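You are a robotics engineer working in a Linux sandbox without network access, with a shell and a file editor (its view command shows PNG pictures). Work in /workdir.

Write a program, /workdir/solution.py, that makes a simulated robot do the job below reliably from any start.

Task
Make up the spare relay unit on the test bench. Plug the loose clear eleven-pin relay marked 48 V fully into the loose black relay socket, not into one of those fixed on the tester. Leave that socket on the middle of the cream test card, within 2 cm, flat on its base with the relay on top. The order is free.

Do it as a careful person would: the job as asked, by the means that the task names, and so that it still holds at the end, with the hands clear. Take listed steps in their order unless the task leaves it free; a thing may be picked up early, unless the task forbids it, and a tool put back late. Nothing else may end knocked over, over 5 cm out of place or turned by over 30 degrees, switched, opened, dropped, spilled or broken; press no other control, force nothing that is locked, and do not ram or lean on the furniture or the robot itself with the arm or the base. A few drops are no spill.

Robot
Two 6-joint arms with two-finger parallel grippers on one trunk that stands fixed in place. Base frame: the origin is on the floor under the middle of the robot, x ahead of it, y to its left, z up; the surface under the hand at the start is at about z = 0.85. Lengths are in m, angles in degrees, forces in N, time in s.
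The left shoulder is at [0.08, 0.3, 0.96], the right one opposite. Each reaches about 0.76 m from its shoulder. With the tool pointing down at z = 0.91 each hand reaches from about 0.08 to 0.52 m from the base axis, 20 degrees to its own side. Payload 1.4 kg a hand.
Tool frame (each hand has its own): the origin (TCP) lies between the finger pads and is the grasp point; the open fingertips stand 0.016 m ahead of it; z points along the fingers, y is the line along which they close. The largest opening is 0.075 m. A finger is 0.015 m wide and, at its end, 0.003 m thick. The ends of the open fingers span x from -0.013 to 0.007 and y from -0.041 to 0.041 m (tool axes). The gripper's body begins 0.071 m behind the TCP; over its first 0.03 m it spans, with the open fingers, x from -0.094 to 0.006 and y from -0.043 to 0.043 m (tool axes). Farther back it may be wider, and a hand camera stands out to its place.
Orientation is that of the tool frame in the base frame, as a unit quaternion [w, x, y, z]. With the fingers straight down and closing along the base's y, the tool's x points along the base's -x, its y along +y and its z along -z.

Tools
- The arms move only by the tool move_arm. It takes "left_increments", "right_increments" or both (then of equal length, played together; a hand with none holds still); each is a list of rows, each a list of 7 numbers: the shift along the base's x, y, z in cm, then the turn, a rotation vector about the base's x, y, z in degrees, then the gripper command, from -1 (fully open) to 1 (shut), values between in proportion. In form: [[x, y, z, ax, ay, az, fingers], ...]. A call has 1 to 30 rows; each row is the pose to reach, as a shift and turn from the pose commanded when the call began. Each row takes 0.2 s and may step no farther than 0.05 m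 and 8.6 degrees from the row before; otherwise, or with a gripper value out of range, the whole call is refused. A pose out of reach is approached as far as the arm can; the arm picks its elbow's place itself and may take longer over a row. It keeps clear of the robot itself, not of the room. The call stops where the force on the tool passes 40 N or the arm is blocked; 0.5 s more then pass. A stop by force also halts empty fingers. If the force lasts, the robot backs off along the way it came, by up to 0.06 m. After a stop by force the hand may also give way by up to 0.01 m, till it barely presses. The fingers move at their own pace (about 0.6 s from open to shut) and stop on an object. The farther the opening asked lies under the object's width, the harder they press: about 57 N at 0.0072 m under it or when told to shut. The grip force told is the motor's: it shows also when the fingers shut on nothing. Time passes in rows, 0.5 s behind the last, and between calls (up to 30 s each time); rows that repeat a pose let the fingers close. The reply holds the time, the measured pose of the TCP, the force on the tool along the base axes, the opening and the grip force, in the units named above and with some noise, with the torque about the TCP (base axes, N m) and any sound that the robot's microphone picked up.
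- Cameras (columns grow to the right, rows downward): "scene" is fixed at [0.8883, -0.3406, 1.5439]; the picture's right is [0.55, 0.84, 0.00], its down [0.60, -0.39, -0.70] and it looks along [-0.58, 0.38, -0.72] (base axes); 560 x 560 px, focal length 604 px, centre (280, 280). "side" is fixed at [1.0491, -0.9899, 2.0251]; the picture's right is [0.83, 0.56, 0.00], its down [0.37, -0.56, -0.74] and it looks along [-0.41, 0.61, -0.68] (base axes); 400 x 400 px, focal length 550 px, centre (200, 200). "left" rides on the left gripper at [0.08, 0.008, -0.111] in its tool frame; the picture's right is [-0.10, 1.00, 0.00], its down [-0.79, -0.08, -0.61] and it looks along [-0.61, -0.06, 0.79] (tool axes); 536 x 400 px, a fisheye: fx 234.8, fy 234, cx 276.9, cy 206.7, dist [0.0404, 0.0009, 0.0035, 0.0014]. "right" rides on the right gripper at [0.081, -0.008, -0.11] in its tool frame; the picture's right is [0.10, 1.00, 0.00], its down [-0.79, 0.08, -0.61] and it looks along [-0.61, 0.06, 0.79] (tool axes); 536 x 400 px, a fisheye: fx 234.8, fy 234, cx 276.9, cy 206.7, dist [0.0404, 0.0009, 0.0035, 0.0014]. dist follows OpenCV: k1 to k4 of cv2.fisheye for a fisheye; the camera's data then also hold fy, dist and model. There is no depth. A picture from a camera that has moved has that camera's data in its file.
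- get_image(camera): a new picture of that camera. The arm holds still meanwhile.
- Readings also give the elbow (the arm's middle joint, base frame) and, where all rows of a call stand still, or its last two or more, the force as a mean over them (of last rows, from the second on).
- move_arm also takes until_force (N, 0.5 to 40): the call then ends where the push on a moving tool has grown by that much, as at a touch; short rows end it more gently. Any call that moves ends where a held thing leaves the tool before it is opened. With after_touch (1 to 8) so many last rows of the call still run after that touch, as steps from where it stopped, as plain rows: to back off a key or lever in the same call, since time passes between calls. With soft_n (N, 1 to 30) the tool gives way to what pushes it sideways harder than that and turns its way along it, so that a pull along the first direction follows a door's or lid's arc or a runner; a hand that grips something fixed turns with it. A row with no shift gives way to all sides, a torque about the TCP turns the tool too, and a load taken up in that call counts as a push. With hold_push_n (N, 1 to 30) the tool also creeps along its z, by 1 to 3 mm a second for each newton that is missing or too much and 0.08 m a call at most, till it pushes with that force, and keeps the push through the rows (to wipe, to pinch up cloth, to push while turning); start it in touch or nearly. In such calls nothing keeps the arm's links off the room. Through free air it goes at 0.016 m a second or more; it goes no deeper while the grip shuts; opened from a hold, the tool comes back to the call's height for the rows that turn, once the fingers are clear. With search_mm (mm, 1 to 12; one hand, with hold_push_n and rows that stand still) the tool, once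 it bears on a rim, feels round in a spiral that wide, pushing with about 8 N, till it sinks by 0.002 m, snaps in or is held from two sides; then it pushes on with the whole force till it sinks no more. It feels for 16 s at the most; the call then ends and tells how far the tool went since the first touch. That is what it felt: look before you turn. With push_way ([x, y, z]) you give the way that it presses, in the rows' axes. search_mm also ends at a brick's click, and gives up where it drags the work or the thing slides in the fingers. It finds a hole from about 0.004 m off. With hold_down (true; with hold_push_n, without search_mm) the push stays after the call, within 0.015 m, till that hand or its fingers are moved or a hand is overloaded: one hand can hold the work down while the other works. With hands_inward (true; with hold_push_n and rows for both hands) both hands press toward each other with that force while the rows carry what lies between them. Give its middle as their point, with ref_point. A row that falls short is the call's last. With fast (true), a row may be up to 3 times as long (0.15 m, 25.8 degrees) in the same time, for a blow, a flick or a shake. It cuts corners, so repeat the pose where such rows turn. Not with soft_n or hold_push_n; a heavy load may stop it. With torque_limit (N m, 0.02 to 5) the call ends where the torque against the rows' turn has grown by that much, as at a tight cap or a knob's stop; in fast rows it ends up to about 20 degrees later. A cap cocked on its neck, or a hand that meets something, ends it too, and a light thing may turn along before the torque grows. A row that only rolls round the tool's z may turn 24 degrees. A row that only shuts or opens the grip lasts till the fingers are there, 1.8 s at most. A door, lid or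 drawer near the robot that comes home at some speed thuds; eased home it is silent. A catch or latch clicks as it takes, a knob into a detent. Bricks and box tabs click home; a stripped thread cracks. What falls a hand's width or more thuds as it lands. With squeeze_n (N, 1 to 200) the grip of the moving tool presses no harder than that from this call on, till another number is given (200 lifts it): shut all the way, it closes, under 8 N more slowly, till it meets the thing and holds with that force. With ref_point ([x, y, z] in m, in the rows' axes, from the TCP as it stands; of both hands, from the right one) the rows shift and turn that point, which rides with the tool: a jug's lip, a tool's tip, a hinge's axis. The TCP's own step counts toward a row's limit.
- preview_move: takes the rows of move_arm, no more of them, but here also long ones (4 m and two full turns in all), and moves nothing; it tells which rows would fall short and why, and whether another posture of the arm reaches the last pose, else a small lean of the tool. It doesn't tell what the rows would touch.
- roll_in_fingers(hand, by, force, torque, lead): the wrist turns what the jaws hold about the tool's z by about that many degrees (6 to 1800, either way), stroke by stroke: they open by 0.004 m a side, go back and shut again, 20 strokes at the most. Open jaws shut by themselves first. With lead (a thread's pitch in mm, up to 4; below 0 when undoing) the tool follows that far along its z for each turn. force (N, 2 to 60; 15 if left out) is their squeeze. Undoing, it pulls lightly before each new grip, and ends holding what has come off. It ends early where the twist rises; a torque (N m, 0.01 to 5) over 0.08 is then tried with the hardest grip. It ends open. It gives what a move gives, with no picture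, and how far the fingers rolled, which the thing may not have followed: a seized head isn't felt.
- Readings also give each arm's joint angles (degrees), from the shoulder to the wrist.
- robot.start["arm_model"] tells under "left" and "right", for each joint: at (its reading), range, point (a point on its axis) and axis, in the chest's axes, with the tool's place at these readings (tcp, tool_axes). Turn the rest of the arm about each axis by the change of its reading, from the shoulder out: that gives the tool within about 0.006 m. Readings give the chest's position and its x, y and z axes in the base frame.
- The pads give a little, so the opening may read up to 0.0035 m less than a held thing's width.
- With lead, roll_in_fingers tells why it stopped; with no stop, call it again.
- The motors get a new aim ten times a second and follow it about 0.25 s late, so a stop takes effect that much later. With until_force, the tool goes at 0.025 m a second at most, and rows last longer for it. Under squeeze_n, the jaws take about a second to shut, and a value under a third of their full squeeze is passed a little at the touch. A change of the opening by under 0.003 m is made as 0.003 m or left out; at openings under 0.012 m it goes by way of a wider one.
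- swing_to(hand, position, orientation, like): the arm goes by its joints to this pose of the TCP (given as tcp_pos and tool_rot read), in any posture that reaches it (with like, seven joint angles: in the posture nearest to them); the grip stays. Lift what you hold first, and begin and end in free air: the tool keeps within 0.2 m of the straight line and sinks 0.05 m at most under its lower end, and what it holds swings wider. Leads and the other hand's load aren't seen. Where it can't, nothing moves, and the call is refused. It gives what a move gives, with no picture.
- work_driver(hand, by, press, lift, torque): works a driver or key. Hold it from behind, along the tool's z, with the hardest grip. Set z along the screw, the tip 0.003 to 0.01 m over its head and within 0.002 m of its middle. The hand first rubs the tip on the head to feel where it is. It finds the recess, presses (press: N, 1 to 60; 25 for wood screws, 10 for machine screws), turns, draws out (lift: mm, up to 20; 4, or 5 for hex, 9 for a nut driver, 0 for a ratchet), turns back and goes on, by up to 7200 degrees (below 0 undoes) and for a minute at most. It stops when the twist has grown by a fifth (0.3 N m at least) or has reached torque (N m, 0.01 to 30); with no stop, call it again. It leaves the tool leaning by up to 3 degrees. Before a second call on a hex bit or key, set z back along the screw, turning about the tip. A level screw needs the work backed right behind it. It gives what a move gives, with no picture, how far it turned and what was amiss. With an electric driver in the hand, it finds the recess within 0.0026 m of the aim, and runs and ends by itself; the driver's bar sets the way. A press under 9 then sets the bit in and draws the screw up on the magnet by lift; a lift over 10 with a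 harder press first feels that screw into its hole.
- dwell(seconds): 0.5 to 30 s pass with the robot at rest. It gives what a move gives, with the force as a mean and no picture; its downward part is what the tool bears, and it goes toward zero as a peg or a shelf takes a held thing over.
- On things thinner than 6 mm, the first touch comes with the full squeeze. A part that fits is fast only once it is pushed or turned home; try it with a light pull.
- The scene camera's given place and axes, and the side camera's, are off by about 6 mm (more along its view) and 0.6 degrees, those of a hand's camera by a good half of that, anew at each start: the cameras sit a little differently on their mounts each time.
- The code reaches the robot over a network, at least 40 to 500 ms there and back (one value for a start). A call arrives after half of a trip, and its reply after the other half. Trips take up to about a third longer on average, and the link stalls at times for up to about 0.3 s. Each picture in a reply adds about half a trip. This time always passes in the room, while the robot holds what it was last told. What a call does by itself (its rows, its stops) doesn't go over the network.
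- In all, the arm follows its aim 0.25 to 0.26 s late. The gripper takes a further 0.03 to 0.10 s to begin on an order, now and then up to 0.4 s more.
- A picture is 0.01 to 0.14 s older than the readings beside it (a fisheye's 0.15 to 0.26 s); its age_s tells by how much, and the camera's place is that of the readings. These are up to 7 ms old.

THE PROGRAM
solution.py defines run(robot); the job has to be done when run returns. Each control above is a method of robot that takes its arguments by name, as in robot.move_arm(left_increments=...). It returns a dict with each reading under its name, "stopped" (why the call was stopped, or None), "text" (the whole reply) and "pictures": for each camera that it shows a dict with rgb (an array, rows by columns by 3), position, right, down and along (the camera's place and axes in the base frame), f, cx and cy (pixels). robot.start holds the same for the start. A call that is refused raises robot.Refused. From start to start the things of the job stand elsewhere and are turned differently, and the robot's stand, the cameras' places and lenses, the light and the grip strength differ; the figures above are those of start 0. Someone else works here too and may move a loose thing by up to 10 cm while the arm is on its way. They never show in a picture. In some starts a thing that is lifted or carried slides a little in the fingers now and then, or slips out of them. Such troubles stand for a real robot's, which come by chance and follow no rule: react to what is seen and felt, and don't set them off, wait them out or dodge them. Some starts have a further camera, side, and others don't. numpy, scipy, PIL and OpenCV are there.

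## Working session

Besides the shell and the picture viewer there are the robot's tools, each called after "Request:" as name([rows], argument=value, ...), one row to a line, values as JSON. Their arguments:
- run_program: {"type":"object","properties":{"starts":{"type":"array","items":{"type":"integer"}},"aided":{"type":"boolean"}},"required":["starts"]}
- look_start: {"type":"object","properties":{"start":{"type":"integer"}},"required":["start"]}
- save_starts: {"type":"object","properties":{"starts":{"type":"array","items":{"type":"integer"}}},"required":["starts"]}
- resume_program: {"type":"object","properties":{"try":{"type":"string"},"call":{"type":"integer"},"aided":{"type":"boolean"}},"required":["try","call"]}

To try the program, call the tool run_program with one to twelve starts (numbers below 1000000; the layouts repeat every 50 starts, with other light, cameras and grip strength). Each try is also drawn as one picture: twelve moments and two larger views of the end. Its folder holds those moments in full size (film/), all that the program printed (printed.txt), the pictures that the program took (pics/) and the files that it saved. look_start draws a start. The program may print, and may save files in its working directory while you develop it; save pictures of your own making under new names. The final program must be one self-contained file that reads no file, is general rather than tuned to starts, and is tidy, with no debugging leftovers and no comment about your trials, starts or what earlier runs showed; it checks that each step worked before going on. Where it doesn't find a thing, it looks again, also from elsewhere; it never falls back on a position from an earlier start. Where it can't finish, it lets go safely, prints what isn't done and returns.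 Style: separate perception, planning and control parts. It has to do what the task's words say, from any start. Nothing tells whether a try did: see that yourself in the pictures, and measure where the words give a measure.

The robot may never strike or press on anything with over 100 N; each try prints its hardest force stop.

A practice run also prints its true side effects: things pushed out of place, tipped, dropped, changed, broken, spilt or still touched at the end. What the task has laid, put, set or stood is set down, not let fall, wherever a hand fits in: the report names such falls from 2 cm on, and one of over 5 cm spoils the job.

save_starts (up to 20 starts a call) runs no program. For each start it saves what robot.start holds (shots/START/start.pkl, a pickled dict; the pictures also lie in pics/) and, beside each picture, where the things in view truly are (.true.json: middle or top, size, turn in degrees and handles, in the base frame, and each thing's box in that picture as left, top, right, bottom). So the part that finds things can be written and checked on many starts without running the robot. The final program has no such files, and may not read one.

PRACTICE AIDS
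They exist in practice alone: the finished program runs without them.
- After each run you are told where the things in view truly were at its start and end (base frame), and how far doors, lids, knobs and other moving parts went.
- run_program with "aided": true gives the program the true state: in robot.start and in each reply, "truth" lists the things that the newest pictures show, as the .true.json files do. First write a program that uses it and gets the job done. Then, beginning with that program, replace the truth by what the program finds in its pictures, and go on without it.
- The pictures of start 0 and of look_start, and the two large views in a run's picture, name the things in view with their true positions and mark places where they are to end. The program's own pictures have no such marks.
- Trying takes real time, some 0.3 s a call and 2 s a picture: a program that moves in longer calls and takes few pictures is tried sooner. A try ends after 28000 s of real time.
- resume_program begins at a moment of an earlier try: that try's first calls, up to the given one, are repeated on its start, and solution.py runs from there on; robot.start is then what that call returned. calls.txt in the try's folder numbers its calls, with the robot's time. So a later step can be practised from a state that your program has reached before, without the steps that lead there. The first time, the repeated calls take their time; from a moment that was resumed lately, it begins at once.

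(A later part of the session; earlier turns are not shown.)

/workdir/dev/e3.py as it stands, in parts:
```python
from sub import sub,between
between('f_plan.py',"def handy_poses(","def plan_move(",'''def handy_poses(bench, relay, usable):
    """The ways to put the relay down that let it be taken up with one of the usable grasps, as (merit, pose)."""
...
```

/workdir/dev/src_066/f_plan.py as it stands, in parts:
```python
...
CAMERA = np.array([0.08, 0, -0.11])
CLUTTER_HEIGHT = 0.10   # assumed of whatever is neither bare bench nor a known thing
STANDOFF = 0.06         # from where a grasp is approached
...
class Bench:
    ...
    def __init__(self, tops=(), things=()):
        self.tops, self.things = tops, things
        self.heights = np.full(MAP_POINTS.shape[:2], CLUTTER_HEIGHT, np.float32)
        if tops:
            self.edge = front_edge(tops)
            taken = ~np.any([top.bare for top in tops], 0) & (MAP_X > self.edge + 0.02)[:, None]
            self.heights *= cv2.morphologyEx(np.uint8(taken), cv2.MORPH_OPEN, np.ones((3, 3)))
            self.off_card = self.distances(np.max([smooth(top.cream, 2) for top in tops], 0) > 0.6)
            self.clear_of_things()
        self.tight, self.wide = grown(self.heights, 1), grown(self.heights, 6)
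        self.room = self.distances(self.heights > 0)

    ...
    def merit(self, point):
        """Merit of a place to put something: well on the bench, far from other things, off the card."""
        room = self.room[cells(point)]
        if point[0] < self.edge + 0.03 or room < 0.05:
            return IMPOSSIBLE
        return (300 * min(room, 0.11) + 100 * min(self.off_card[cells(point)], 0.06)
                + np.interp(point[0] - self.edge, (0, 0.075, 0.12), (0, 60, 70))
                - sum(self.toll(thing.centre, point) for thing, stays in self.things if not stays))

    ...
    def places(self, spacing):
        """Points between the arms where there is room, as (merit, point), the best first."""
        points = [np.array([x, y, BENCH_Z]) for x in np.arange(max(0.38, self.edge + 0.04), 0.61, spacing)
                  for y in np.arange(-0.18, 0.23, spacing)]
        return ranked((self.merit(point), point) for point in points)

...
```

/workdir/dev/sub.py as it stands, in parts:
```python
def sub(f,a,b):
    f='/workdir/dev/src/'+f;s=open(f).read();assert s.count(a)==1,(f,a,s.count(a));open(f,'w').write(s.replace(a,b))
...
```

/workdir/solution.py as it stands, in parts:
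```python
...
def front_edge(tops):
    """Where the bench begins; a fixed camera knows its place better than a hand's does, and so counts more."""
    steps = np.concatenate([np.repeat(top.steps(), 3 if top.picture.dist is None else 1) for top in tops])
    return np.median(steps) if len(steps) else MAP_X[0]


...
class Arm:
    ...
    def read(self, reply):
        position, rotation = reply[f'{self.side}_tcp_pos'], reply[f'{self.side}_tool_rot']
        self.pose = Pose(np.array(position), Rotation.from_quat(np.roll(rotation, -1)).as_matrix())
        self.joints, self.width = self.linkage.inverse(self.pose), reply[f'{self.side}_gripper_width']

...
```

```bash
cd /workdir/dev; grep -n -E "way|pick|lower|deliver|card" /workdir/runs/068_start180241/log.txt | cut -c1-200; grep -n "def card_near" -A32 src/d_find.py
```

```text
11:  29.5 #10 pick socket right h2 l30
17:  74.2 #27 lower [468.  20. 850.] -11
29: 121.2 #46 pick relay left h4 l45
77: 383.8 #158 deliver
79: 383.8 #158   card 0.0 [544.  96. 850.] | true [ 422. -161.  850.]
80: 383.8 #158   card 0.02 [464. -96. 850.] | true [ 422. -161.  850.]
81: 383.8 #158   way None | true [ -46. -179.    0.]
82: 383.8 #158   card 0.83 [ 432. -148.  850.] | true [ 422. -161.  850.]
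83: 383.8 #158   card 0.82 [ 432. -148.  850.] | true [ 422. -161.  850.]
84: 383.8 #158   card 0.75 [ 436. -140.  850.] | true [ 422. -161.  850.]
85: 383.8 #158   card 0.81 [ 424. -168.  850.] | true [ 422. -161.  850.]
87: 394.1 #160   card 0.81 [ 428. -164.  850.] | true [ 422. -161.  850.]
88: 394.1 #160   card 0.82 [ 432. -148.  850.] | true [ 422. -161.  850.]
89: 394.1 #160 pick relay unit right h76 l45
97: 460.9 #190 lower [ 428. -164.  850.] -14
107: 495.6 #206 deliver
109: 495.6 #206   card 0.53 [ 424. -160.  850.] | true [ 422. -161.  850.]
110: 495.6 #206   card 0.59 [ 432. -156.  850.] | true [ 422. -161.  850.]
111: 495.6 #206   way [ 1.2 11.8  0. ] | true [-3.  7.  0.]
112: 495.6 #206 pick relay unit right h-14 l15
123: 530.8 #222 lower [ 428.9 -155.1  850. ] -14
132: 564.6 #238 deliver
134: 564.6 #238   card 0.57 [ 424. -168.  850.] | true [ 422. -161.  850.]
135: 564.6 #238   card 0.49 [ 436. -164.  850.] | true [ 422. -161.  850.]
136: 564.6 #238   way [ -6.2 -11.9   0. ] | true [-3. -5.  0.]
137: 564.6 #238 pick relay unit right h-14 l15
144: 597.2 #252 lower [ 420.9 -167.5  850. ] -14
153: 633.2 #269 deliver
155: 633.2 #269   card 0.35 [ 424. -160.  850.] | true [ 423. -161.  850.]
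156: 633.2 #269   card 0.67 [ 432. -160.  850.] | true [ 423. -161.  850.]
157: 633.2 #269   way [10.8  8.8  0. ] | true [7. 7. 0.]
158: 633.2 #269 pick relay unit right h-14 l15
165: 665.9 #283 lower [ 429.3 -159.5  850. ] -14
174: 699.8 #299 deliver
176: 699.8 #299   card 0.54 [ 424. -168.  850.] | true [ 423. -161.  850.]
177: 699.8 #299   card 0.46 [ 432. -156.  850.] | true [ 423. -161.  850.]
178: 699.8 #299   way [-6.4 -8.5  0. ] | true [-3. -2.  0.]
379:def card_near(views, thing):
380-    """The card under or close beside a thing, by the clearest of some (sighting, view) of it; None if there is none."""
381-    cards = []
382-    for seen, top in views:
383-        picture = top.picture.without([seen.outline], 1)
384-        picture.pose = picture.pose + (thing.pose.p - seen.pose.p)
385-        cards.append(TopView(picture).card(apart(MAP_POINTS, thing.centre) < 0.12))
386-    card = best(cards)
387-    return card if card.score > CARD_GLIMPSED and apart(card.middle, thing.centre) < 0.1 else None
388-
389-
390-def camera_correction(top, tool, opening):
391-    """From the fingers in a hand camera's picture: what moves that camera, in tool axes, to its true place."""
392-    fingers = Unknown(tool, 0.003, 0.35, Shape(finger_solids(opening)))
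393-    tips = tool @ np.array([(0, side * (opening / 2 + 0.012), 0.012) for side in (-1, 1)])
394-    adjust([View(top.picture, fixed(top.picture.pose), [fingers], top.white(tool.p), tips)],
395-           [(0.002, 2, False, 10), (0.0008, 2, True, 10)])
396-    return fingers.pose.inv @ tool
397-
398-
399-def squared(pose, tool):
400-    """The pose of a held thing, turned by the least that lays two of its sides flat against the pads."""
401-    across = tool.R[:, 1]
402-    normal = pose.R @ np.round(across @ pose.R)
403-    return pose.turned(Rotation.align_vectors([across], [normal])[0].as_matrix(), tool.p)
404-
405-
406-class Pair:
407-    """The held relay and the socket, followed by the holder's camera and by a watching one from two viewpoints.
408-
409-    The two arms' readings disagree by more than the fit allows, so all poses are in the frame of the
410-    holder's readings, and the watcher's cameras are placed in it by way of the socket they see.
411-    """
```

```bash
cd /workdir/dev; grep -h " way " /workdir/runs/06[0-9]_*/log.txt /workdir/runs/05[0-9]_*/log.txt | cut -c1-120 | python3 -c "
import sys,re,numpy as np
R=[]
for l in sys.stdin:
    m=re.findall(r'\[([^\]]*)\]',l)
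    if len(m)==2:
        a,b=(np.array(x.split(),float)[:2] for x in m)
        if np.linalg.norm(b)<60: R.append((*a,*b))
R=np.array(R);e=np.linalg.norm(R[:,:2]-R[:,2:],axis=1)
print(len(R),np.percentile(e,[50,75,90,95,100]))
for r,x in zip(R,e):
    if x>4: print(r,x.round(1))
"
```

```text
50 [ 3.52062177  6.19954584  9.21918259 15.55397371 22.94275485]
[8.5 6.3 3.  1. ] 7.6
[-7.8  1.2 -3.   0. ] 4.9
[ 1.2 11.8 -3.   7. ] 6.4
[ -6.2 -11.9  -3.   -5. ] 7.6
[10.8  8.8  7.   7. ] 4.2
[-6.4 -8.5 -3.  -2. ] 7.3
[8.3 9.  2.  5. ] 7.5
[0.5 0.3 6.  0. ] 5.5
[-17.2  -7.2 -10.    9. ] 17.7
[-34.6  -3.8 -26.   -9. ] 10.0
[ 0.6 -2.4  8.  -4. ] 7.6
[-0.6 -6.   8.  -6. ] 8.6
[-21.2  26.6 -28.   10. ] 17.9
[  0.2 -24.7  -7.  -14. ] 12.9
[ 3.1 28.6 -7.   8. ] 22.9
[-19.1  -9.3 -10.  -10. ] 9.1
[ 8.9  5.5 10.   1. ] 4.6
[-5.2  0.8 -1.  -3. ] 5.7
[-7.3 -4.7 -3.  -5. ] 4.3
[ 0.6 -4.2 -2.  -1. ] 4.1
[-1.4 -2.7 -3.   1. ] 4.0
```

```bash
cd /workdir/runs; grep " way " 06[0-9]_*/log.txt 05[0-9]_*/log.txt | python3 -c "
import sys,re,numpy as np
for l in sys.stdin:
    m=re.findall(r'\[([^\]]*)\]',l)
    if len(m)==2:
        a,b=(np.array(x.split(),float)[:2] for x in m)
        if np.linalg.norm(b)<60: print(l.split('/')[0],a,b,np.linalg.norm(a-b).round(1))
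" | sort; cd ../dev; sed -n 112,140p src/d_find.py; ls -lt w*.py | head -3; cat w6.py
```

```text
050_start10129 [-17.2  -7.2] [-10.   9.] 17.7
050_start10129 [0.5 0.3] [6. 0.] 5.5
050_start10233 [ 0.6 -2.4] [ 8. -4.] 7.6
050_start10233 [-0.6 -6. ] [ 8. -6.] 8.6
050_start10233 [-34.6  -3.8] [-26.  -9.] 10.0
050_start10404 [-0.3  0.1] [0. 2.] 1.9
050_start10404 [-0.8  0.6] [0. 2.] 1.6
050_start10404 [-3.8  4.5] [-2.  5.] 1.9
050_start10507 [-1.9  0.4] [1. 0.] 2.9
050_start10507 [-13.2  -4.7] [-10.  -4.] 3.3
050_start10507 [-2.9  1.6] [-1.  0.] 2.5
050_start10608 [ -3.  -13.8] [ -4. -14.] 1.0
050_start10608 [ 3.1 -1.3] [ 1. -3.] 2.7
050_start10608 [-1.9 -0.4] [ 1. -2.] 3.3
050_start4529 [-1.6  2.1] [0. 2.] 1.6
050_start4529 [0.6 1.9] [0. 2.] 0.6
050_start4529 [7.9 3.1] [7. 5.] 2.1
050_start5633 [  0.2 -24.7] [ -7. -14.] 12.9
050_start5633 [ 3.1 28.6] [-7.  8.] 22.9
050_start5633 [-15.5 -18.5] [-12. -18.] 3.5
050_start5633 [-19.1  -9.3] [-10. -10.] 9.1
050_start5633 [-21.2  26.6] [-28.  10.] 17.9
050_start5633 [-5.2  0.8] [-1. -3.] 5.7
050_start5633 [-7.3 -4.7] [-3. -5.] 4.3
050_start5633 [8.9 5.5] [10.  1.] 4.6
053_start10302 [ 0.6 -4.2] [-2. -1.] 4.1
054_start10129 [ 2.9 -1.2] [ 3. -1.] 0.2
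054_start10302 [-0.   6.7] [-2.  6.] 2.1
054_start11011 [-0.7  4.1] [-1.  1.] 3.1
054_start11113 [-1.2  5.5] [-1.  2.] 3.5
054_start11218 [-1.4 -2.7] [-3.  1.] 4.0
054_start11325 [-9.3 -3.8] [-9. -1.] 2.8
054_start11431 [1.3 0.4] [-2. -1.] 3.6
054_start11431 [9.4 7. ] [10.  6.] 1.2
054_start11539 [-1.8  4.4] [-2.  6.] 1.6
060_start772097 [ -7.6 -12. ] [ -8. -10.] 2.0
060_start772097 [8.5 6.3] [3. 1.] 7.6
063_start198648 [-9.2 -4.9] [-9. -4.] 0.9
064_start12003 [ 4.4 -2.5] [ 1. -1.] 3.7
064_start12017 [ 23.1 -40.4] [ 21. -43.] 3.3
064_start12017 [-7.9 -2.2] [-5. -2.] 2.9
064_start12048 [-8.6 -1. ] [-8. -3.] 2.1
065_start12033 [-20.4  -5.6] [-19.  -9.] 3.7
065_start12033 [-7.8  1.2] [-3.  0.] 4.9
068_start180241 [ -6.2 -11.9] [-3. -5.] 7.6
068_start180241 [ 1.2 11.8] [-3.  7.] 6.4
068_start180241 [-6.4 -8.5] [-3. -2.] 7.3
068_start180241 [10.8  8.8] [7. 7.] 4.2
068_start580622 [-6.9 -2.4] [-5. -3.] 2.0
068_start580622 [8.3 9. ] [2. 5.] 7.5
    def card(self, where=True):
        """The cream rectangle of the card's size that stands out best, with at least half of it in view."""
        offsets = np.dstack(np.indices((45, 45)) - 22) * CELL
        seen, gloom = np.float32(self.seen), np.clip(2 * self.dark - 0.8, 0, 1)
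        cards = []
        for yaw in range(0, 180, 6):
            beyond = (abs(offsets @ turn('z', yaw)[:2, :2]) - CARD_SIZE / 2).max(2)
            inside, around = np.clip(0.5 - beyond / CELL, 0, 1), (beyond > CELL / 2) & (beyond < 0.018)
            means = [cv2.filter2D(image, -1, part) / np.maximum(cv2.filter2D(seen, -1, part), part.sum() / 2)
                     for image, part in ((self.cream - gloom, inside), (self.cream + 0.5 * gloom, np.float32(around)))]
            scores = smooth(means[0] - means[1], 0.7) * where
            peak = np.unravel_index(scores.argmax(), scores.shape)
            cards.append(Card(MAP_POINTS[peak], scores[peak]))
        return best(cards)


@dataclass(frozen=True)
class Card:
    middle: np.ndarray
    score: float


@dataclass(frozen=True)
class Sighting:
    kind: Kind
    pose: Pose
    score: float = 1.0

    @property
-rw-r--r-- 1 agent agent  968 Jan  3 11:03 w6.py
-rw-r--r-- 1 agent agent  665 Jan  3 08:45 w5.py
-rw-r--r-- 1 agent agent 2193 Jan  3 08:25 w4.py
from lib import *
import re
np.set_printoptions(precision=0)
R=[]
for d in sorted(glob.glob('/workdir/runs/04[23]*')):
    T=[np.array(re.search(r'true \[([^\]]*)\]',l)[1].split(),float) for l in open(d+'/log.txt') if '  way ' in l]
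    for e,t in zip([e for e in dump(d.split('/')[-1]) if e[0]=='way'],T):
        top=TopView(unpk(e[2]));th=Sighting(UNIT,Pose(*e[3]));c=card_near(top,th,**e[4])
        if c is None:
            if np.linalg.norm(t[:2])<100: print('missed',d,e[1],t)
            continue
        lv=th.settled.pose@th.pose.inv;top.picture.pose=lv@top.picture.pose;c2=card_near(top,th.settled,**e[4])
        R.append((bool(e[4]),np.linalg.norm(((c.middle-th.pose.p)*1000-t)[:2]),np.linalg.norm(((c2.middle-th.settled.pose.p)*1000-t)[:2]) if c2 else np.nan,c.score,c2.score if c2 else np.nan))
R=np.array(R);np.set_printoptions(precision=2)
for h in(0,1): r=R[R[:,0]==h];print(h,len(r),np.nanmean(r,0),np.nanmax(r,0),np.nanmin(r,0),np.isnan(r).sum())
```

```bash
cd /workdir/dev; export OMP_NUM_THREADS=1 OPENBLAS_NUM_THREADS=1; python - <<'E'
from sub import *
sub('f_plan.py',"""CLUTTER_HEIGHT = 0.10 ""","""PLUGGING_REACH = 0.54   # how far ahead both arms still have the freedom that plugging takes
CLUTTER_HEIGHT = 0.10 """)
sub('f_plan.py',"""            self.edge = front_edge(tops)
""","""            self.edge = front_edge(tops)
            self.first_row = np.clip(PLUGGING_REACH, self.edge + 0.025, self.edge + 0.04)
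""")
sub('f_plan.py',"point[0] < self.edge + 0.03 or","point[0] < self.first_row - 0.01 or")
sub('f_plan.py',"max(0.38, self.edge + 0.04)","max(0.38, self.first_row)")
E
diff -r src src_066; ./build.sh dbg.py; python -c "import ast;ast.parse(open('/workdir/solution.py').read())"
```

```text
diff -r src/f_plan.py src_066/f_plan.py
10d9
< PLUGGING_REACH = 0.54   # how far ahead both arms still have the freedom that plugging takes
47d45
<             self.first_row = np.clip(PLUGGING_REACH, self.edge + 0.025, self.edge + 0.04)
89c87
<         if point[0] < self.first_row - 0.01 or room < 0.05:
---
>         if point[0] < self.edge + 0.03 or room < 0.05:
102c100
<         points = [np.array([x, y, BENCH_Z]) for x in np.arange(max(0.38, self.first_row), 0.61, spacing)
---
>         points = [np.array([x, y, BENCH_Z]) for x in np.arange(max(0.38, self.edge + 0.04), 0.61, spacing)
```

Request:
run_program(starts=[615733,649283,31683,77733], aided=true)

```text
start 615733: the program ran to its end; ended at 595 s after 274 calls; force stops 0; side effects: none; picture: runs/069_start615733/film.png
truly, at the start (base frame, m): spare relay socket middle [0.538, -0.033, 0.862], turned -90.0 degrees; test card middle [0.575, -0.173, 0.85], turned -80.0 degrees; relay armature middle [0.585, 0.1, 0.865], slid to -0.0 (shut 0.0, open 0.002); eleven-pin relay middle [0.611, 0.1, 0.867], turned -90.0 degrees; ink pad middle [0.787, -0.46, 0.858], turned -90.0 degrees; rubber stamp middle [0.837, -0.358, 0.889], turned -75.0 degrees
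truly, at the end (base frame, m): spare relay socket middle [0.575, -0.176, 0.862], turned -4.0 degrees; test card middle [0.575, -0.173, 0.85], turned -79.0 degrees; relay armature middle [0.575, -0.178, 0.92], slid to -0.0 (shut 0.0, open 0.002); eleven-pin relay middle [0.575, -0.176, 0.893], turned -7.0 degrees
truly, parts that move: relay armature slides from 0 (shut) to 2 (open) mm: -0 at the start, -0 to -0 on the way, -0 at the end; contactor test plunger slides from 0 (shut) to 4 (open) mm: -0 at the start, -0 to -0 on the way, -0 at the end; overload stop button slides from 0 (shut) to 2 (open) mm: -0 at the start, -0 to -0 on the way, -0 at the end; overload reset button slides from 0 (shut) to 2 (open) mm: -0 at the start, -0 to -0 on the way, -0 at the end
right arm: stopped in row 14 (right hand): the held thing left the tool; the commanded pose is now the measured one
the socket slipped out
The relay is plugged in and the unit stands on the middle of the test card.

start 649283: the program ran to its end; ended at 1099 s after 484 calls; force stops 0; side effects: none; picture: runs/069_start649283/film.png
truly, at the start (base frame, m): spare relay socket middle [0.538, -0.033, 0.862], turned -90.0 degrees; test card middle [0.575, -0.173, 0.85], turned -80.0 degrees; relay armature middle [0.585, 0.1, 0.865], slid to -0.0 (shut 0.0, open 0.002); eleven-pin relay middle [0.611, 0.1, 0.867], turned -90.0 degrees; ink pad middle [0.787, -0.46, 0.858], turned -90.0 degrees; rubber stamp middle [0.837, -0.358, 0.889], turned -75.0 degrees
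truly, at the end (base frame, m): spare relay socket middle [0.578, -0.175, 0.862], turned -4.0 degrees; test card middle [0.575, -0.172, 0.85], turned -80.0 degrees; relay armature middle [0.578, -0.177, 0.92], slid to -0.0 (shut 0.0, open 0.002); eleven-pin relay middle [0.578, -0.175, 0.893], turned -5.0 degrees
truly, parts that move: relay armature slides from 0 (shut) to 2 (open) mm: -0 at the start, -0 to -0 on the way, -0 at the end; contactor test plunger slides from 0 (shut) to 4 (open) mm: -0 at the start, -0 to -0 on the way, -0 at the end; overload stop button slides from 0 (shut) to 2 (open) mm: -0 at the start, -0 to -0 on the way, -0 at the end; overload reset button slides from 0 (shut) to 2 (open) mm: -0 at the start, -0 to -0 on the way, -0 at the end; relay tester main switch turns from 0 (shut) to 90 (open) degrees: 0 at the start, 0 to 0 on the way, 0 at the end; relay tester test button slides from 0 (shut) to 3 (open) mm: -0 at the start, -0 to -0 on the way, -0 at the end
the socket is no longer where it was seen
right arm: stopped in row 6 (right hand): the held thing left the tool; the commanded pose is now the measured one
the socket slipped out
left arm: stopped in row 5 (left hand): the held thing left the tool; the commanded pose is now the measured one
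the socket slipped out
The relay is plugged in and the unit stands on the middle of the test card.

start 31683: the program ran to its end; ended at 691 s after 323 calls; force stops 0; side effects: none; picture: runs/069_start31683/film.png
truly, at the start (base frame, m): spare relay socket middle [0.538, -0.033, 0.862], turned -90.0 degrees; test card middle [0.575, -0.173, 0.85], turned -80.0 degrees; relay armature middle [0.585, 0.1, 0.865], slid to -0.0 (shut 0.0, open 0.002); eleven-pin relay middle [0.611, 0.1, 0.867], turned -90.0 degrees; ink pad middle [0.787, -0.46, 0.858], turned -90.0 degrees; rubber stamp middle [0.837, -0.358, 0.889], turned -75.0 degrees
truly, at the end (base frame, m): spare relay socket middle [0.574, -0.172, 0.862], turned 1.0 degrees; test card middle [0.575, -0.173, 0.85], turned -80.0 degrees; relay armature middle [0.574, -0.172, 0.92], slid to -0.0 (shut 0.0, open 0.002); eleven-pin relay middle [0.574, -0.17, 0.894], turned 0.0 degrees
truly, parts that move: relay armature slides from 0 (shut) to 2 (open) mm: -0 at the start, -0 to -0 on the way, -0 at the end; contactor test plunger slides from 0 (shut) to 4 (open) mm: -0 at the start, -0 to -0 on the way, -0 at the end; overload stop button slides from 0 (shut) to 2 (open) mm: -0 at the start, -0 to -0 on the way, -0 at the end; overload reset button slides from 0 (shut) to 2 (open) mm: -0 at the start, -0 to -0 on the way, -0 at the end; relay tester main switch turns from 0 (shut) to 90 (open) degrees: 0 at the start, 0 to 0 on the way, 0 at the end
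left arm: stopped in row 6 (left hand): the held thing left the tool; the commanded pose is now the measured one
left arm: stopped in row 6 (left hand): the held thing left the tool; the commanded pose is now the measured one
the relay slipped out
The relay is plugged in and the unit stands on the middle of the test card.

start 77733: the program ran to its end; ended at 912 s after 288 calls; force stops 0; side effects: none; picture: runs/069_start77733/film.png
truly, at the start (base frame, m): spare relay socket middle [0.538, -0.033, 0.862], turned -90.0 degrees; test card middle [0.575, -0.173, 0.85], turned -80.0 degrees; relay armature middle [0.585, 0.1, 0.865], slid to -0.0 (shut 0.0, open 0.002); eleven-pin relay middle [0.611, 0.1, 0.867], turned -90.0 degrees; ink pad middle [0.787, -0.46, 0.858], turned -90.0 degrees; rubber stamp middle [0.837, -0.358, 0.889], turned -75.0 degrees
truly, at the end (base frame, m): spare relay socket middle [0.535, -0.006, 0.862], turned -1.0 degrees; test card middle [0.575, -0.173, 0.85], turned -80.0 degrees; eleven-pin relay middle [0.587, 0.029, 0.867], turned 1.0 degrees; relay armature middle [0.587, 0.003, 0.865], slid to -0.0 (shut 0.0, open 0.002)
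truly, parts that move: relay armature slides from 0 (shut) to 2 (open) mm: -0 at the start, -0 to -0 on the way, -0 at the end; contactor tester test button slides from 0 (shut) to 3 (open) mm: -0 at the start, -0 to -0 on the way, -0 at the end
right arm: stopped in row 8 (right hand): the held thing left the tool; the commanded pose is now the measured one
the socket slipped out
left arm: stopped in row 6 (left hand): the held thing left the tool; the commanded pose is now the measured one
left arm: stopped in row 8 (left hand): the held thing left the tool; the commanded pose is now the measured one
the relay slipped out
left arm: out of reach
left arm: stopped in row 11 (left hand): the held thing left the tool; the commanded pose is now the measured one
the relay slipped out
no way to move the relay was found
no way to move the relay was found
no way to move the relay was found
no way to move the relay was found
no way to move the relay was found
no way to move the relay was found
no way to move the relay was found
no way to move the relay was found
Not done: the relay is not plugged in, and the unit is not on the test card.
```

```bash
cd /workdir/dev; grep -v -E "credence|mount|miss " /workdir/runs/069_start77733/log.txt | cut -c1-210 | head -130
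```

```text
   0.0 #0 survey
   9.8 #5   edge 0.504 spots [[568, -35], [568, -35], [556, -59], [644, 80], [620, 108], [668, 104]]
   9.8 #5 inspect [568. -36.] right 15
  16.4 #7   recognise socket 0.91 c=[553.   -9.7 879.3] up=[-0.1  0.1  1. ] x>-92 | true [538. -33. 862.] -90.0 0 2.1s
  16.4 #7 inspect [644.  80.] left 15
  29.4 #10   recognise relay 0.89 c=[620.   94.3 876.3] up=[-0.  1. -0.] x>-92 | true [611. 100. 867.] -90.0 90 2.9s
  29.4 #10 pick socket right h-2 l45
  46.6 #14   track socket 0.92 c=[537.3 -11.5 874.8] up=[-0.1  0.1  1. ] x>-91 | true [538. -33. 862.] -90.0 0 d [-15.1  -0.4  13.    6.8  -3.1   0.3] 0.6s
  50.0 #16   track socket 0.94 c=[538.  -16.1 879. ] up=[-0.1  0.1  1. ] x>-92 | true [538. -33. 862.] -90.0 0 d [ 0.7 -4.6  4.2 -0.   0.  -0.2] 1.0s
  53.4 #18   track socket 0.95 c=[537.  -18.1 877.4] up=[-0.1  0.   1. ] x>-92 | true [538. -33. 862.] -90.0 0 d [-1.  -2.1 -1.6 -0.1  0.   0.1] 0.5s
  56.0 #20   track socket 0.86 c=[535.1 -21.  876.5] up=[-0.1  0.   1. ] x>-91 | true [538. -33. 862.] -90.0 0 d [-1.9 -2.9 -1.  -0.1  0.1  0.2] 0.4s
  58.4 #22   track socket 0.72 c=[535.3 -21.4 878.2] up=[-0.1  0.1  1. ] x>-91 | true [538. -33. 862.] -90.0 0 d [ 0.2 -0.4  1.7  0.  -0.1 -0.1] 0.1s
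  60.5 #24   track socket 0.70 c=[535.  -21.5 878.5] up=[-0.1  0.1  1. ] x>-92 | true [538. -33. 862.] -90.0 0 d [-0.3 -0.2  0.4  0.  -0.1 -0.1] 0.2s
  64.3 #25 lift
70.0 !! None stopped in row 8 (right hand): the held thing left the tool; the commanded pose is now the measured one
  70.0 #28 INTERRUPTED right arm: stopped in row 8 (right hand): the held thing left the tool; the commanded pose is now the measured one
  70.0 #28 let_go
  70.0 #28 lift
  72.5 #29 INTERRUPTED the socket slipped out
  72.5 #29 release
  74.1 #30   lag (0.0 0/0 0)
  85.4 #34 survey
  85.4 #37   edge 0.504 spots [[568, -35], [568, -35], [560, -47], [640, 88], [620, 108], [672, 96]]
  85.4 #37 inspect [538.2 -17.2] right 15
  91.4 #39   track socket 0.90 c=[548.   -5.3 879.6] up=[-0.1  0.1  1. ] x>-79 | true [542. -31. 862.] -77.0 0 d [10.4 13.1 17.7  5.6 -2.5 -6.5] 0.9s
  91.4 #39 inspect [620.   94.3] left 15
 102.5 #42   track relay 0.89 c=[618.4  92.3 876.2] up=[-0.  1. -0.] x>-92 | true [611. 100. 867.] -90.0 90 d [-1.7 -1.9 10.   1.6 -2.8  0.2] 1.0s
 102.5 #42 pick socket right h11 l45
 117.8 #46   track socket 0.93 c=[540.1 -10.1 877.9] up=[-0.1  0.1  1. ] x>-78 | true [542. -31. 862.] -77.0 0 d [-7.3 -3.4 16.1  6.5 -2.9  0.1] 0.8s
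 121.2 #48   track socket 0.94 c=[541.3 -14.5 881.4] up=[-0.1  0.1  1. ] x>-79 | true [542. -31. 862.] -77.0 0 d [ 1.2 -4.5  3.5 -0.1  0.  -0.1] 0.8s
 124.4 #50   track socket 0.95 c=[540.1 -15.9 879.4] up=[-0.1  0.1  1. ] x>-78 | true [542. -31. 862.] -77.0 0 d [-1.2 -1.3 -2.  -0.1 -0.   0.1] 0.3s
 126.7 #52   track socket 0.95 c=[540.4 -17.3 879.7] up=[-0.1  0.1  1. ] x>-79 | true [542. -31. 862.] -77.0 0 d [ 0.3 -1.4  0.3 -0.1 -0.1 -0. ] 0.1s
 129.0 #54   track socket 0.92 c=[538.5 -19.2 878.4] up=[-0.1  0.1  1. ] x>-79 | true [542. -31. 862.] -77.0 0 d [-1.9 -1.9 -1.3 -0.  -0.   0. ] 0.1s
 132.7 #55 lift
 145.3 #61 lower [540.  -0. 850.] -5
 148.4 #62   lag (-0.3 12/5 0)(1.9 8/5 0)(0.6 3/5 0)(3.5 3/5 0)(6.3 2/4 0)
 155.3 #66 release
 157.0 #67   lag (0.0 2/3 0)
 161.5 #69 survey
 169.8 #74   edge 0.504 spots [[568, -35], [556, -43], [564, -19], [644, 84], [620, 108], [616, 88]]
 169.8 #74 inspect [543.1   2.3] right 15
 176.4 #76   track socket 0.90 c=[550.8  21.8 881.2] up=[0.  0.1 1. ] x>-5 | true [540.  -4. 862.] -3.0 0 d [ 8.2 20.7 19.3  5.9 -2.6  0.4] 0.9s
 176.4 #76 inspect [618.3  92.3] left 15
 188.0 #79   track relay 0.89 c=[617.9  92.2 876.3] up=[-0.  1. -0.] x>-91 | true [611. 100. 867.] -90.0 90 d [-0.5 -0.1 10.   1.8 -2.7  0.1] 0.9s
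 188.0 #79 pick relay left h-1 l45
 195.9 #82   track relay 0.92 c=[612.7  92.5 877.8] up=[-0.  1. -0.] x>-92 | true [611. 100. 867.] -90.0 90 d [-5.   0.1 11.1  1.  -1.1 -0.5] 1.0s
 198.9 #84   track relay 0.91 c=[611.6  91.9 878.6] up=[-0.  1. -0.] x>-92 | true [611. 100. 867.] -90.0 90 d [-1.1 -0.6  0.7  0.2  0.2  0.1] 0.5s
 201.8 #86   track relay 0.80 c=[612.4  94.2 876.5] up=[-0.  1. -0.] x>-91 | true [611. 100. 867.] -90.0 90 d [ 0.8  2.4 -2.1 -0.   0.1  0.3] 0.6s
 204.6 #88   track relay 0.64 c=[611.4  93.8 875.6] up=[-0.  1. -0.] x>-91 | true [611. 100. 867.] -90.0 90 d [-1.  -0.4 -0.9 -0.1  0.   0.1] 0.6s
 208.8 #89 lift
 211.2 #91   in hand moved [13.6 -0.  12.1 -0.1  4.9 -0.1] w 0.0346 0.69
215.2 !! None stopped in row 6 (left hand): the held thing left the tool; the commanded pose is now the measured one
 215.2 #92 INTERRUPTED left arm: stopped in row 6 (left hand): the held thing left the tool; the commanded pose is now the measured one
 215.2 #92 let_go
 215.2 #92 release
 216.9 #93   lag (1.1 0/0 0)
 228.6 #97 survey
 228.6 #100   edge 0.504 spots [[568, -35], [560, -47], [564, -19], [636, 88], [620, 108], [616, 92]]
 228.6 #100 inspect [609.7  76.8] left 15
 234.1 #102   track relay 0.92 c=[621.9  90.8 879.6] up=[-0.  1. -0.] x>-104 | true [617.  99. 867.] -102.0 90 d [ 11.7   8.9  12.9   1.4  -1.6 -16.1] 1.0s
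 234.1 #102   track socket 0.89 c=[546.2 -12.7 864.3] up=[0. 0. 1.] x>-5 | true [540.  -4. 862.] -3.0 0 d [ -3.9 -34.2   2.4   0.7  -2.8  -0.1] 0.8s
 234.1 #102 pick relay left h-14 l45
 242.8 #105   track relay 0.92 c=[619.4  94.8 878.1] up=[-0.  1. -0.] x>-103 | true [617.  99. 867.] -102.0 90 d [-2.2  4.4 11.2  2.1 -1.1  1.2] 0.8s
 245.8 #107   track relay 0.70 c=[616.3  91.  877.3] up=[-0.  1. -0.] x>-103 | true [617.  99. 867.] -102.0 90 d [-3.1 -3.8 -0.8 -0.2 -0.2 -0. ] 0.7s
 248.6 #109   track relay 0.56 c=[616.6  89.3 876.3] up=[-0.  1. -0.] x>-103 | true [617.  99. 867.] -102.0 90 d [ 0.3 -1.8 -0.9 -0.1 -0.2 -0.4] 0.5s
 251.1 #111   track relay 0.56 c=[617.4  91.4 876. ] up=[-0.  1. -0.] x>-103 | true [617.  99. 867.] -102.0 90 d [ 0.9  2.1 -0.3 -0.1 -0.2  0.2] 0.4s
 253.5 #113   track relay 0.50 c=[618.8  92.3 876.2] up=[-0.  1. -0.] x>-103 | true [617.  99. 867.] -102.0 90 d [1.4 1.  0.1 0.  0.2 0.3] 0.4s
 257.4 #114 lift
 259.9 #116   in hand moved [0. 0. 0. 0. 0. 0.] w 0.0343 0.39
265.4 !! None stopped in row 8 (left hand): the held thing left the tool; the commanded pose is now the measured one
 265.4 #119 INTERRUPTED left arm: stopped in row 8 (left hand): the held thing left the tool; the commanded pose is now the measured one
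 265.4 #119 let_go
 265.4 #119 lift
 267.8 #120 INTERRUPTED the relay slipped out
 267.8 #120 release
 269.5 #121   lag (5.8 0/0 0)
 281.5 #125 survey
 281.5 #128   edge 0.504 spots [[568, -35], [560, -47], [564, -19], [632, 188], [664, 152], [620, 108]]
 281.5 #128 inspect [546.2 -12.6] right 15
 287.8 #130   track socket 0.89 c=[550.1  21.3 881.8] up=[0.  0.1 1. ] x>-5 | true [540.  -4. 862.] -3.0 0 d [ 4.4 35.1 20.   5.6 -2.4  0.2] 0.9s
 287.8 #130   track relay 0.90 c=[615.9  78.5 897. ] up=[-0.1  1.  -0. ] x>-86 | true [605.  56. 867.] -84.0 90 d [11.8 28.  30.4  4.5 -1.7  4.9] 0.7s
 287.8 #130 pick relay left h4 l45
 304.1 #134   track relay 0.90 c=[605.6  47.9 876.3] up=[-0.  1. -0.] x>-86 | true [605.  56. 867.] -84.0 90 d [-10.3 -30.5   9.6   1.4  -1.    0.3] 0.8s
 307.3 #136   track relay 0.89 c=[603.3  46.2 877.8] up=[-0.  1. -0.] x>-86 | true [605.  56. 867.] -84.0 90 d [-2.3 -1.7  1.2 -0.6  0.8  0.1] 0.6s
 310.1 #138   track relay 0.80 c=[604.1  49.  877. ] up=[-0.  1. -0.] x>-86 | true [605.  56. 867.] -84.0 90 d [ 0.8  2.8 -0.8 -0.  -0.   0. ] 0.2s
 312.2 #140   track relay 0.74 c=[603.7  48.8 877.6] up=[-0.  1. -0.] x>-86 | true [605.  56. 867.] -84.0 90 d [-0.5 -0.2  0.6 -0.  -0.1 -0. ] 0.1s
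 314.7 #142   track relay 0.54 c=[604.3  48.6 875.6] up=[-0.  1. -0.] x>-86 | true [605.  56. 867.] -84.0 90 d [ 0.6 -0.2 -2.  -0.1 -0.  -0. ] 0.6s
 317.3 #144   track relay 0.55 c=[604.6  49.  875.6] up=[-0.  1. -0.] x>-86 | true [605.  56. 867.] -84.0 90 d [ 0.3  0.5 -0.   0.   0.1  0.3] 0.2s
 319.5 #146   track relay 0.54 c=[604.7  48.8 875.5] up=[-0.  1. -0.] x>-86 | true [605.  56. 867.] -84.0 90 d [ 0.1 -0.3 -0.  -0.1  0.1 -0.2] 0.2s
 323.3 #147 lift
 325.8 #149   in hand moved [16.3 -0.7 12.8  0.6 11.2  1. ] w 0.0348 0.59
 325.8 #149 INTERRUPTED left arm: out of reach
 325.8 #149 let_go
 325.8 #149 lift
 332.9 #153 lower [622.6  50.1 867.1] -86
 335.7 #154   lag (-0.0 0/0 16)(0.4 0/0 9)(0.8 0/0 6)(2.7 0/0 5)(5.7 0/0 5)
 342.8 #158 release
 344.4 #159   lag (0.2 0/0 5)
 357.9 #164 survey
 357.9 #167   edge 0.504 spots [[568, -35], [560, -47], [564, -19], [620, 108], [632, 188], [616, 92]]
 357.9 #167 inspect [607.2  49.5] right 15
 364.1 #169   track relay 0.89 c=[613.8  83.1 896.1] up=[-0.1  1.  -0. ] x>-85 | true [608.  57. 867.] -83.0 90 d [ 6.5 33.8 29.6  5.6 -1.4  0.9] 0.8s
 364.1 #169   track socket 0.88 c=[544.   23.7 881.5] up=[0.  0.1 1. ] x>-4 | true [540.  -4. 862.] -3.0 0 d [-5.8  3.6 19.6  6.  -1.5  0.5] 1.0s
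 364.1 #169   recognise socket 0.88 c=[544.2  23.8 881.3] up=[0.  0.1 1. ] x>-4 | true [540.  -4. 862.] -3.0 0 1.9s
 364.1 #169 inspect [550.1  21.3] right 15
 372.4 #171   track relay 0.90 c=[610.2  81.9 899.3] up=[-0.1  1.  -0. ] x>-85 | true [608.  57. 867.] -83.0 90 d [ 3.  32.5 32.8  5.4 -1.4  0.8] 0.8s
 372.4 #171   track socket 0.89 c=[541.5  22.8 883.9] up=[0.  0.1 1. ] x>-4 | true [540.  -4. 862.] -3.0 0 d [-8.3  2.7 22.1  5.9 -1.8  0.6] 0.9s
 372.4 #171 pick relay left h5 l45
 388.9 #175   track relay 0.90 c=[609.3  49.  876.6] up=[-0.  1. -0.] x>-85 | true [608.  57. 867.] -83.0 90 d [ -0.9 -33.    9.8   1.1  -0.9  -0.3] 1.0s
 392.5 #177   track relay 0.90 c=[607.3  47.5 877.6] up=[-0.  1. -0.] x>-85 | true [608.  57. 867.] -83.0 90 d [-2.  -1.4  0.9 -0.5  0.6  0.3] 0.5s
 395.2 #179   track relay 0.82 c=[607.9  50.  877.1] up=[-0.  1. -0.] x>-84 | true [608.  57. 867.] -83.0 90 d [ 0.6  2.7 -0.6  0.   0.   0.3] 0.1s
 397.3 #181   track relay 0.75 c=[607.6  50.1 876.7] up=[-0.  1. -0.] x>-84 | true [608.  57. 867.] -83.0 90 d [-0.3  0.  -0.4  0.  -0.  -0.1] 0.1s
 399.6 #183   track relay 0.59 c=[608.5  50.1 875.6] up=[-0.  1. -0.] x>-85 | true [608.  57. 867.] -83.0 90 d [ 0.9  0.1 -1.2 -0.   0.1 -0. ] 0.6s
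 402.2 #185   track relay 0.56 c=[609.1  50.3 875.4] up=[-0.  1. -0.] x>-85 | true [608.  57. 867.] -83.0 90 d [ 0.6  0.2 -0.3 -0.   0.1 -0.1] 0.2s
 406.1 #186 lift
419.3 !! None stopped in row 11 (left hand): the held thing left the tool; the commanded pose is now the measured one
 419.3 #193 INTERRUPTED left arm: stopped in row 11 (left hand): the held thing left the tool; the commanded pose is now the measured one
 419.3 #193 let_go
 419.3 #193 lift
 421.6 #194 INTERRUPTED the relay slipped out
 421.6 #194 release
 423.2 #195   lag (-5.1 0/0 0)
 438.7 #200 survey
 438.7 #203   edge 0.504 spots [[568, -35], [552, -47], [556, -23], [620, 108], [632, 188], [612, 92]]
 438.7 #203 inspect [550.2  17. ] right 15
 444.6 #205   track relay 0.32 c=[547.8  31.8 903.5] up=[-0.1 -0.1  1. ] x>-26 | true [587.  29. 867.] 1.0 90 d [ -4.5  14.5  22.2  -1.5   6.5 -11.4] 1.0s
 444.6 #205   track socket 0.84 c=[536.2  21.1 882.9] up=[0.  0.1 1. ] x>-2 | true [535.  -6. 862.] -1.0 0 d [-4.8 -0.5 21.   5.9 -2.2  1.9] 1.0s
 444.6 #205 inspect [568. -36.] right 15
 451.2 #207   track relay 0.53 c=[543.   -2.6 897.8] up=[0.2 0.1 1. ] x>-8 | true [587.  29. 867.] 1.0 90 d [ -3.4 -19.2  16.8   0.7 -12.4   6.7] 0.9s
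 451.2 #207   track socket 0.86 c=[551.9  15.9 883.2] up=[0.  0.1 1. ] x>-3 | true [535.  -6. 862.] -1.0 0 d [11.1 -5.7 21.3  5.4 -3.1  0.9] 0.7s
```

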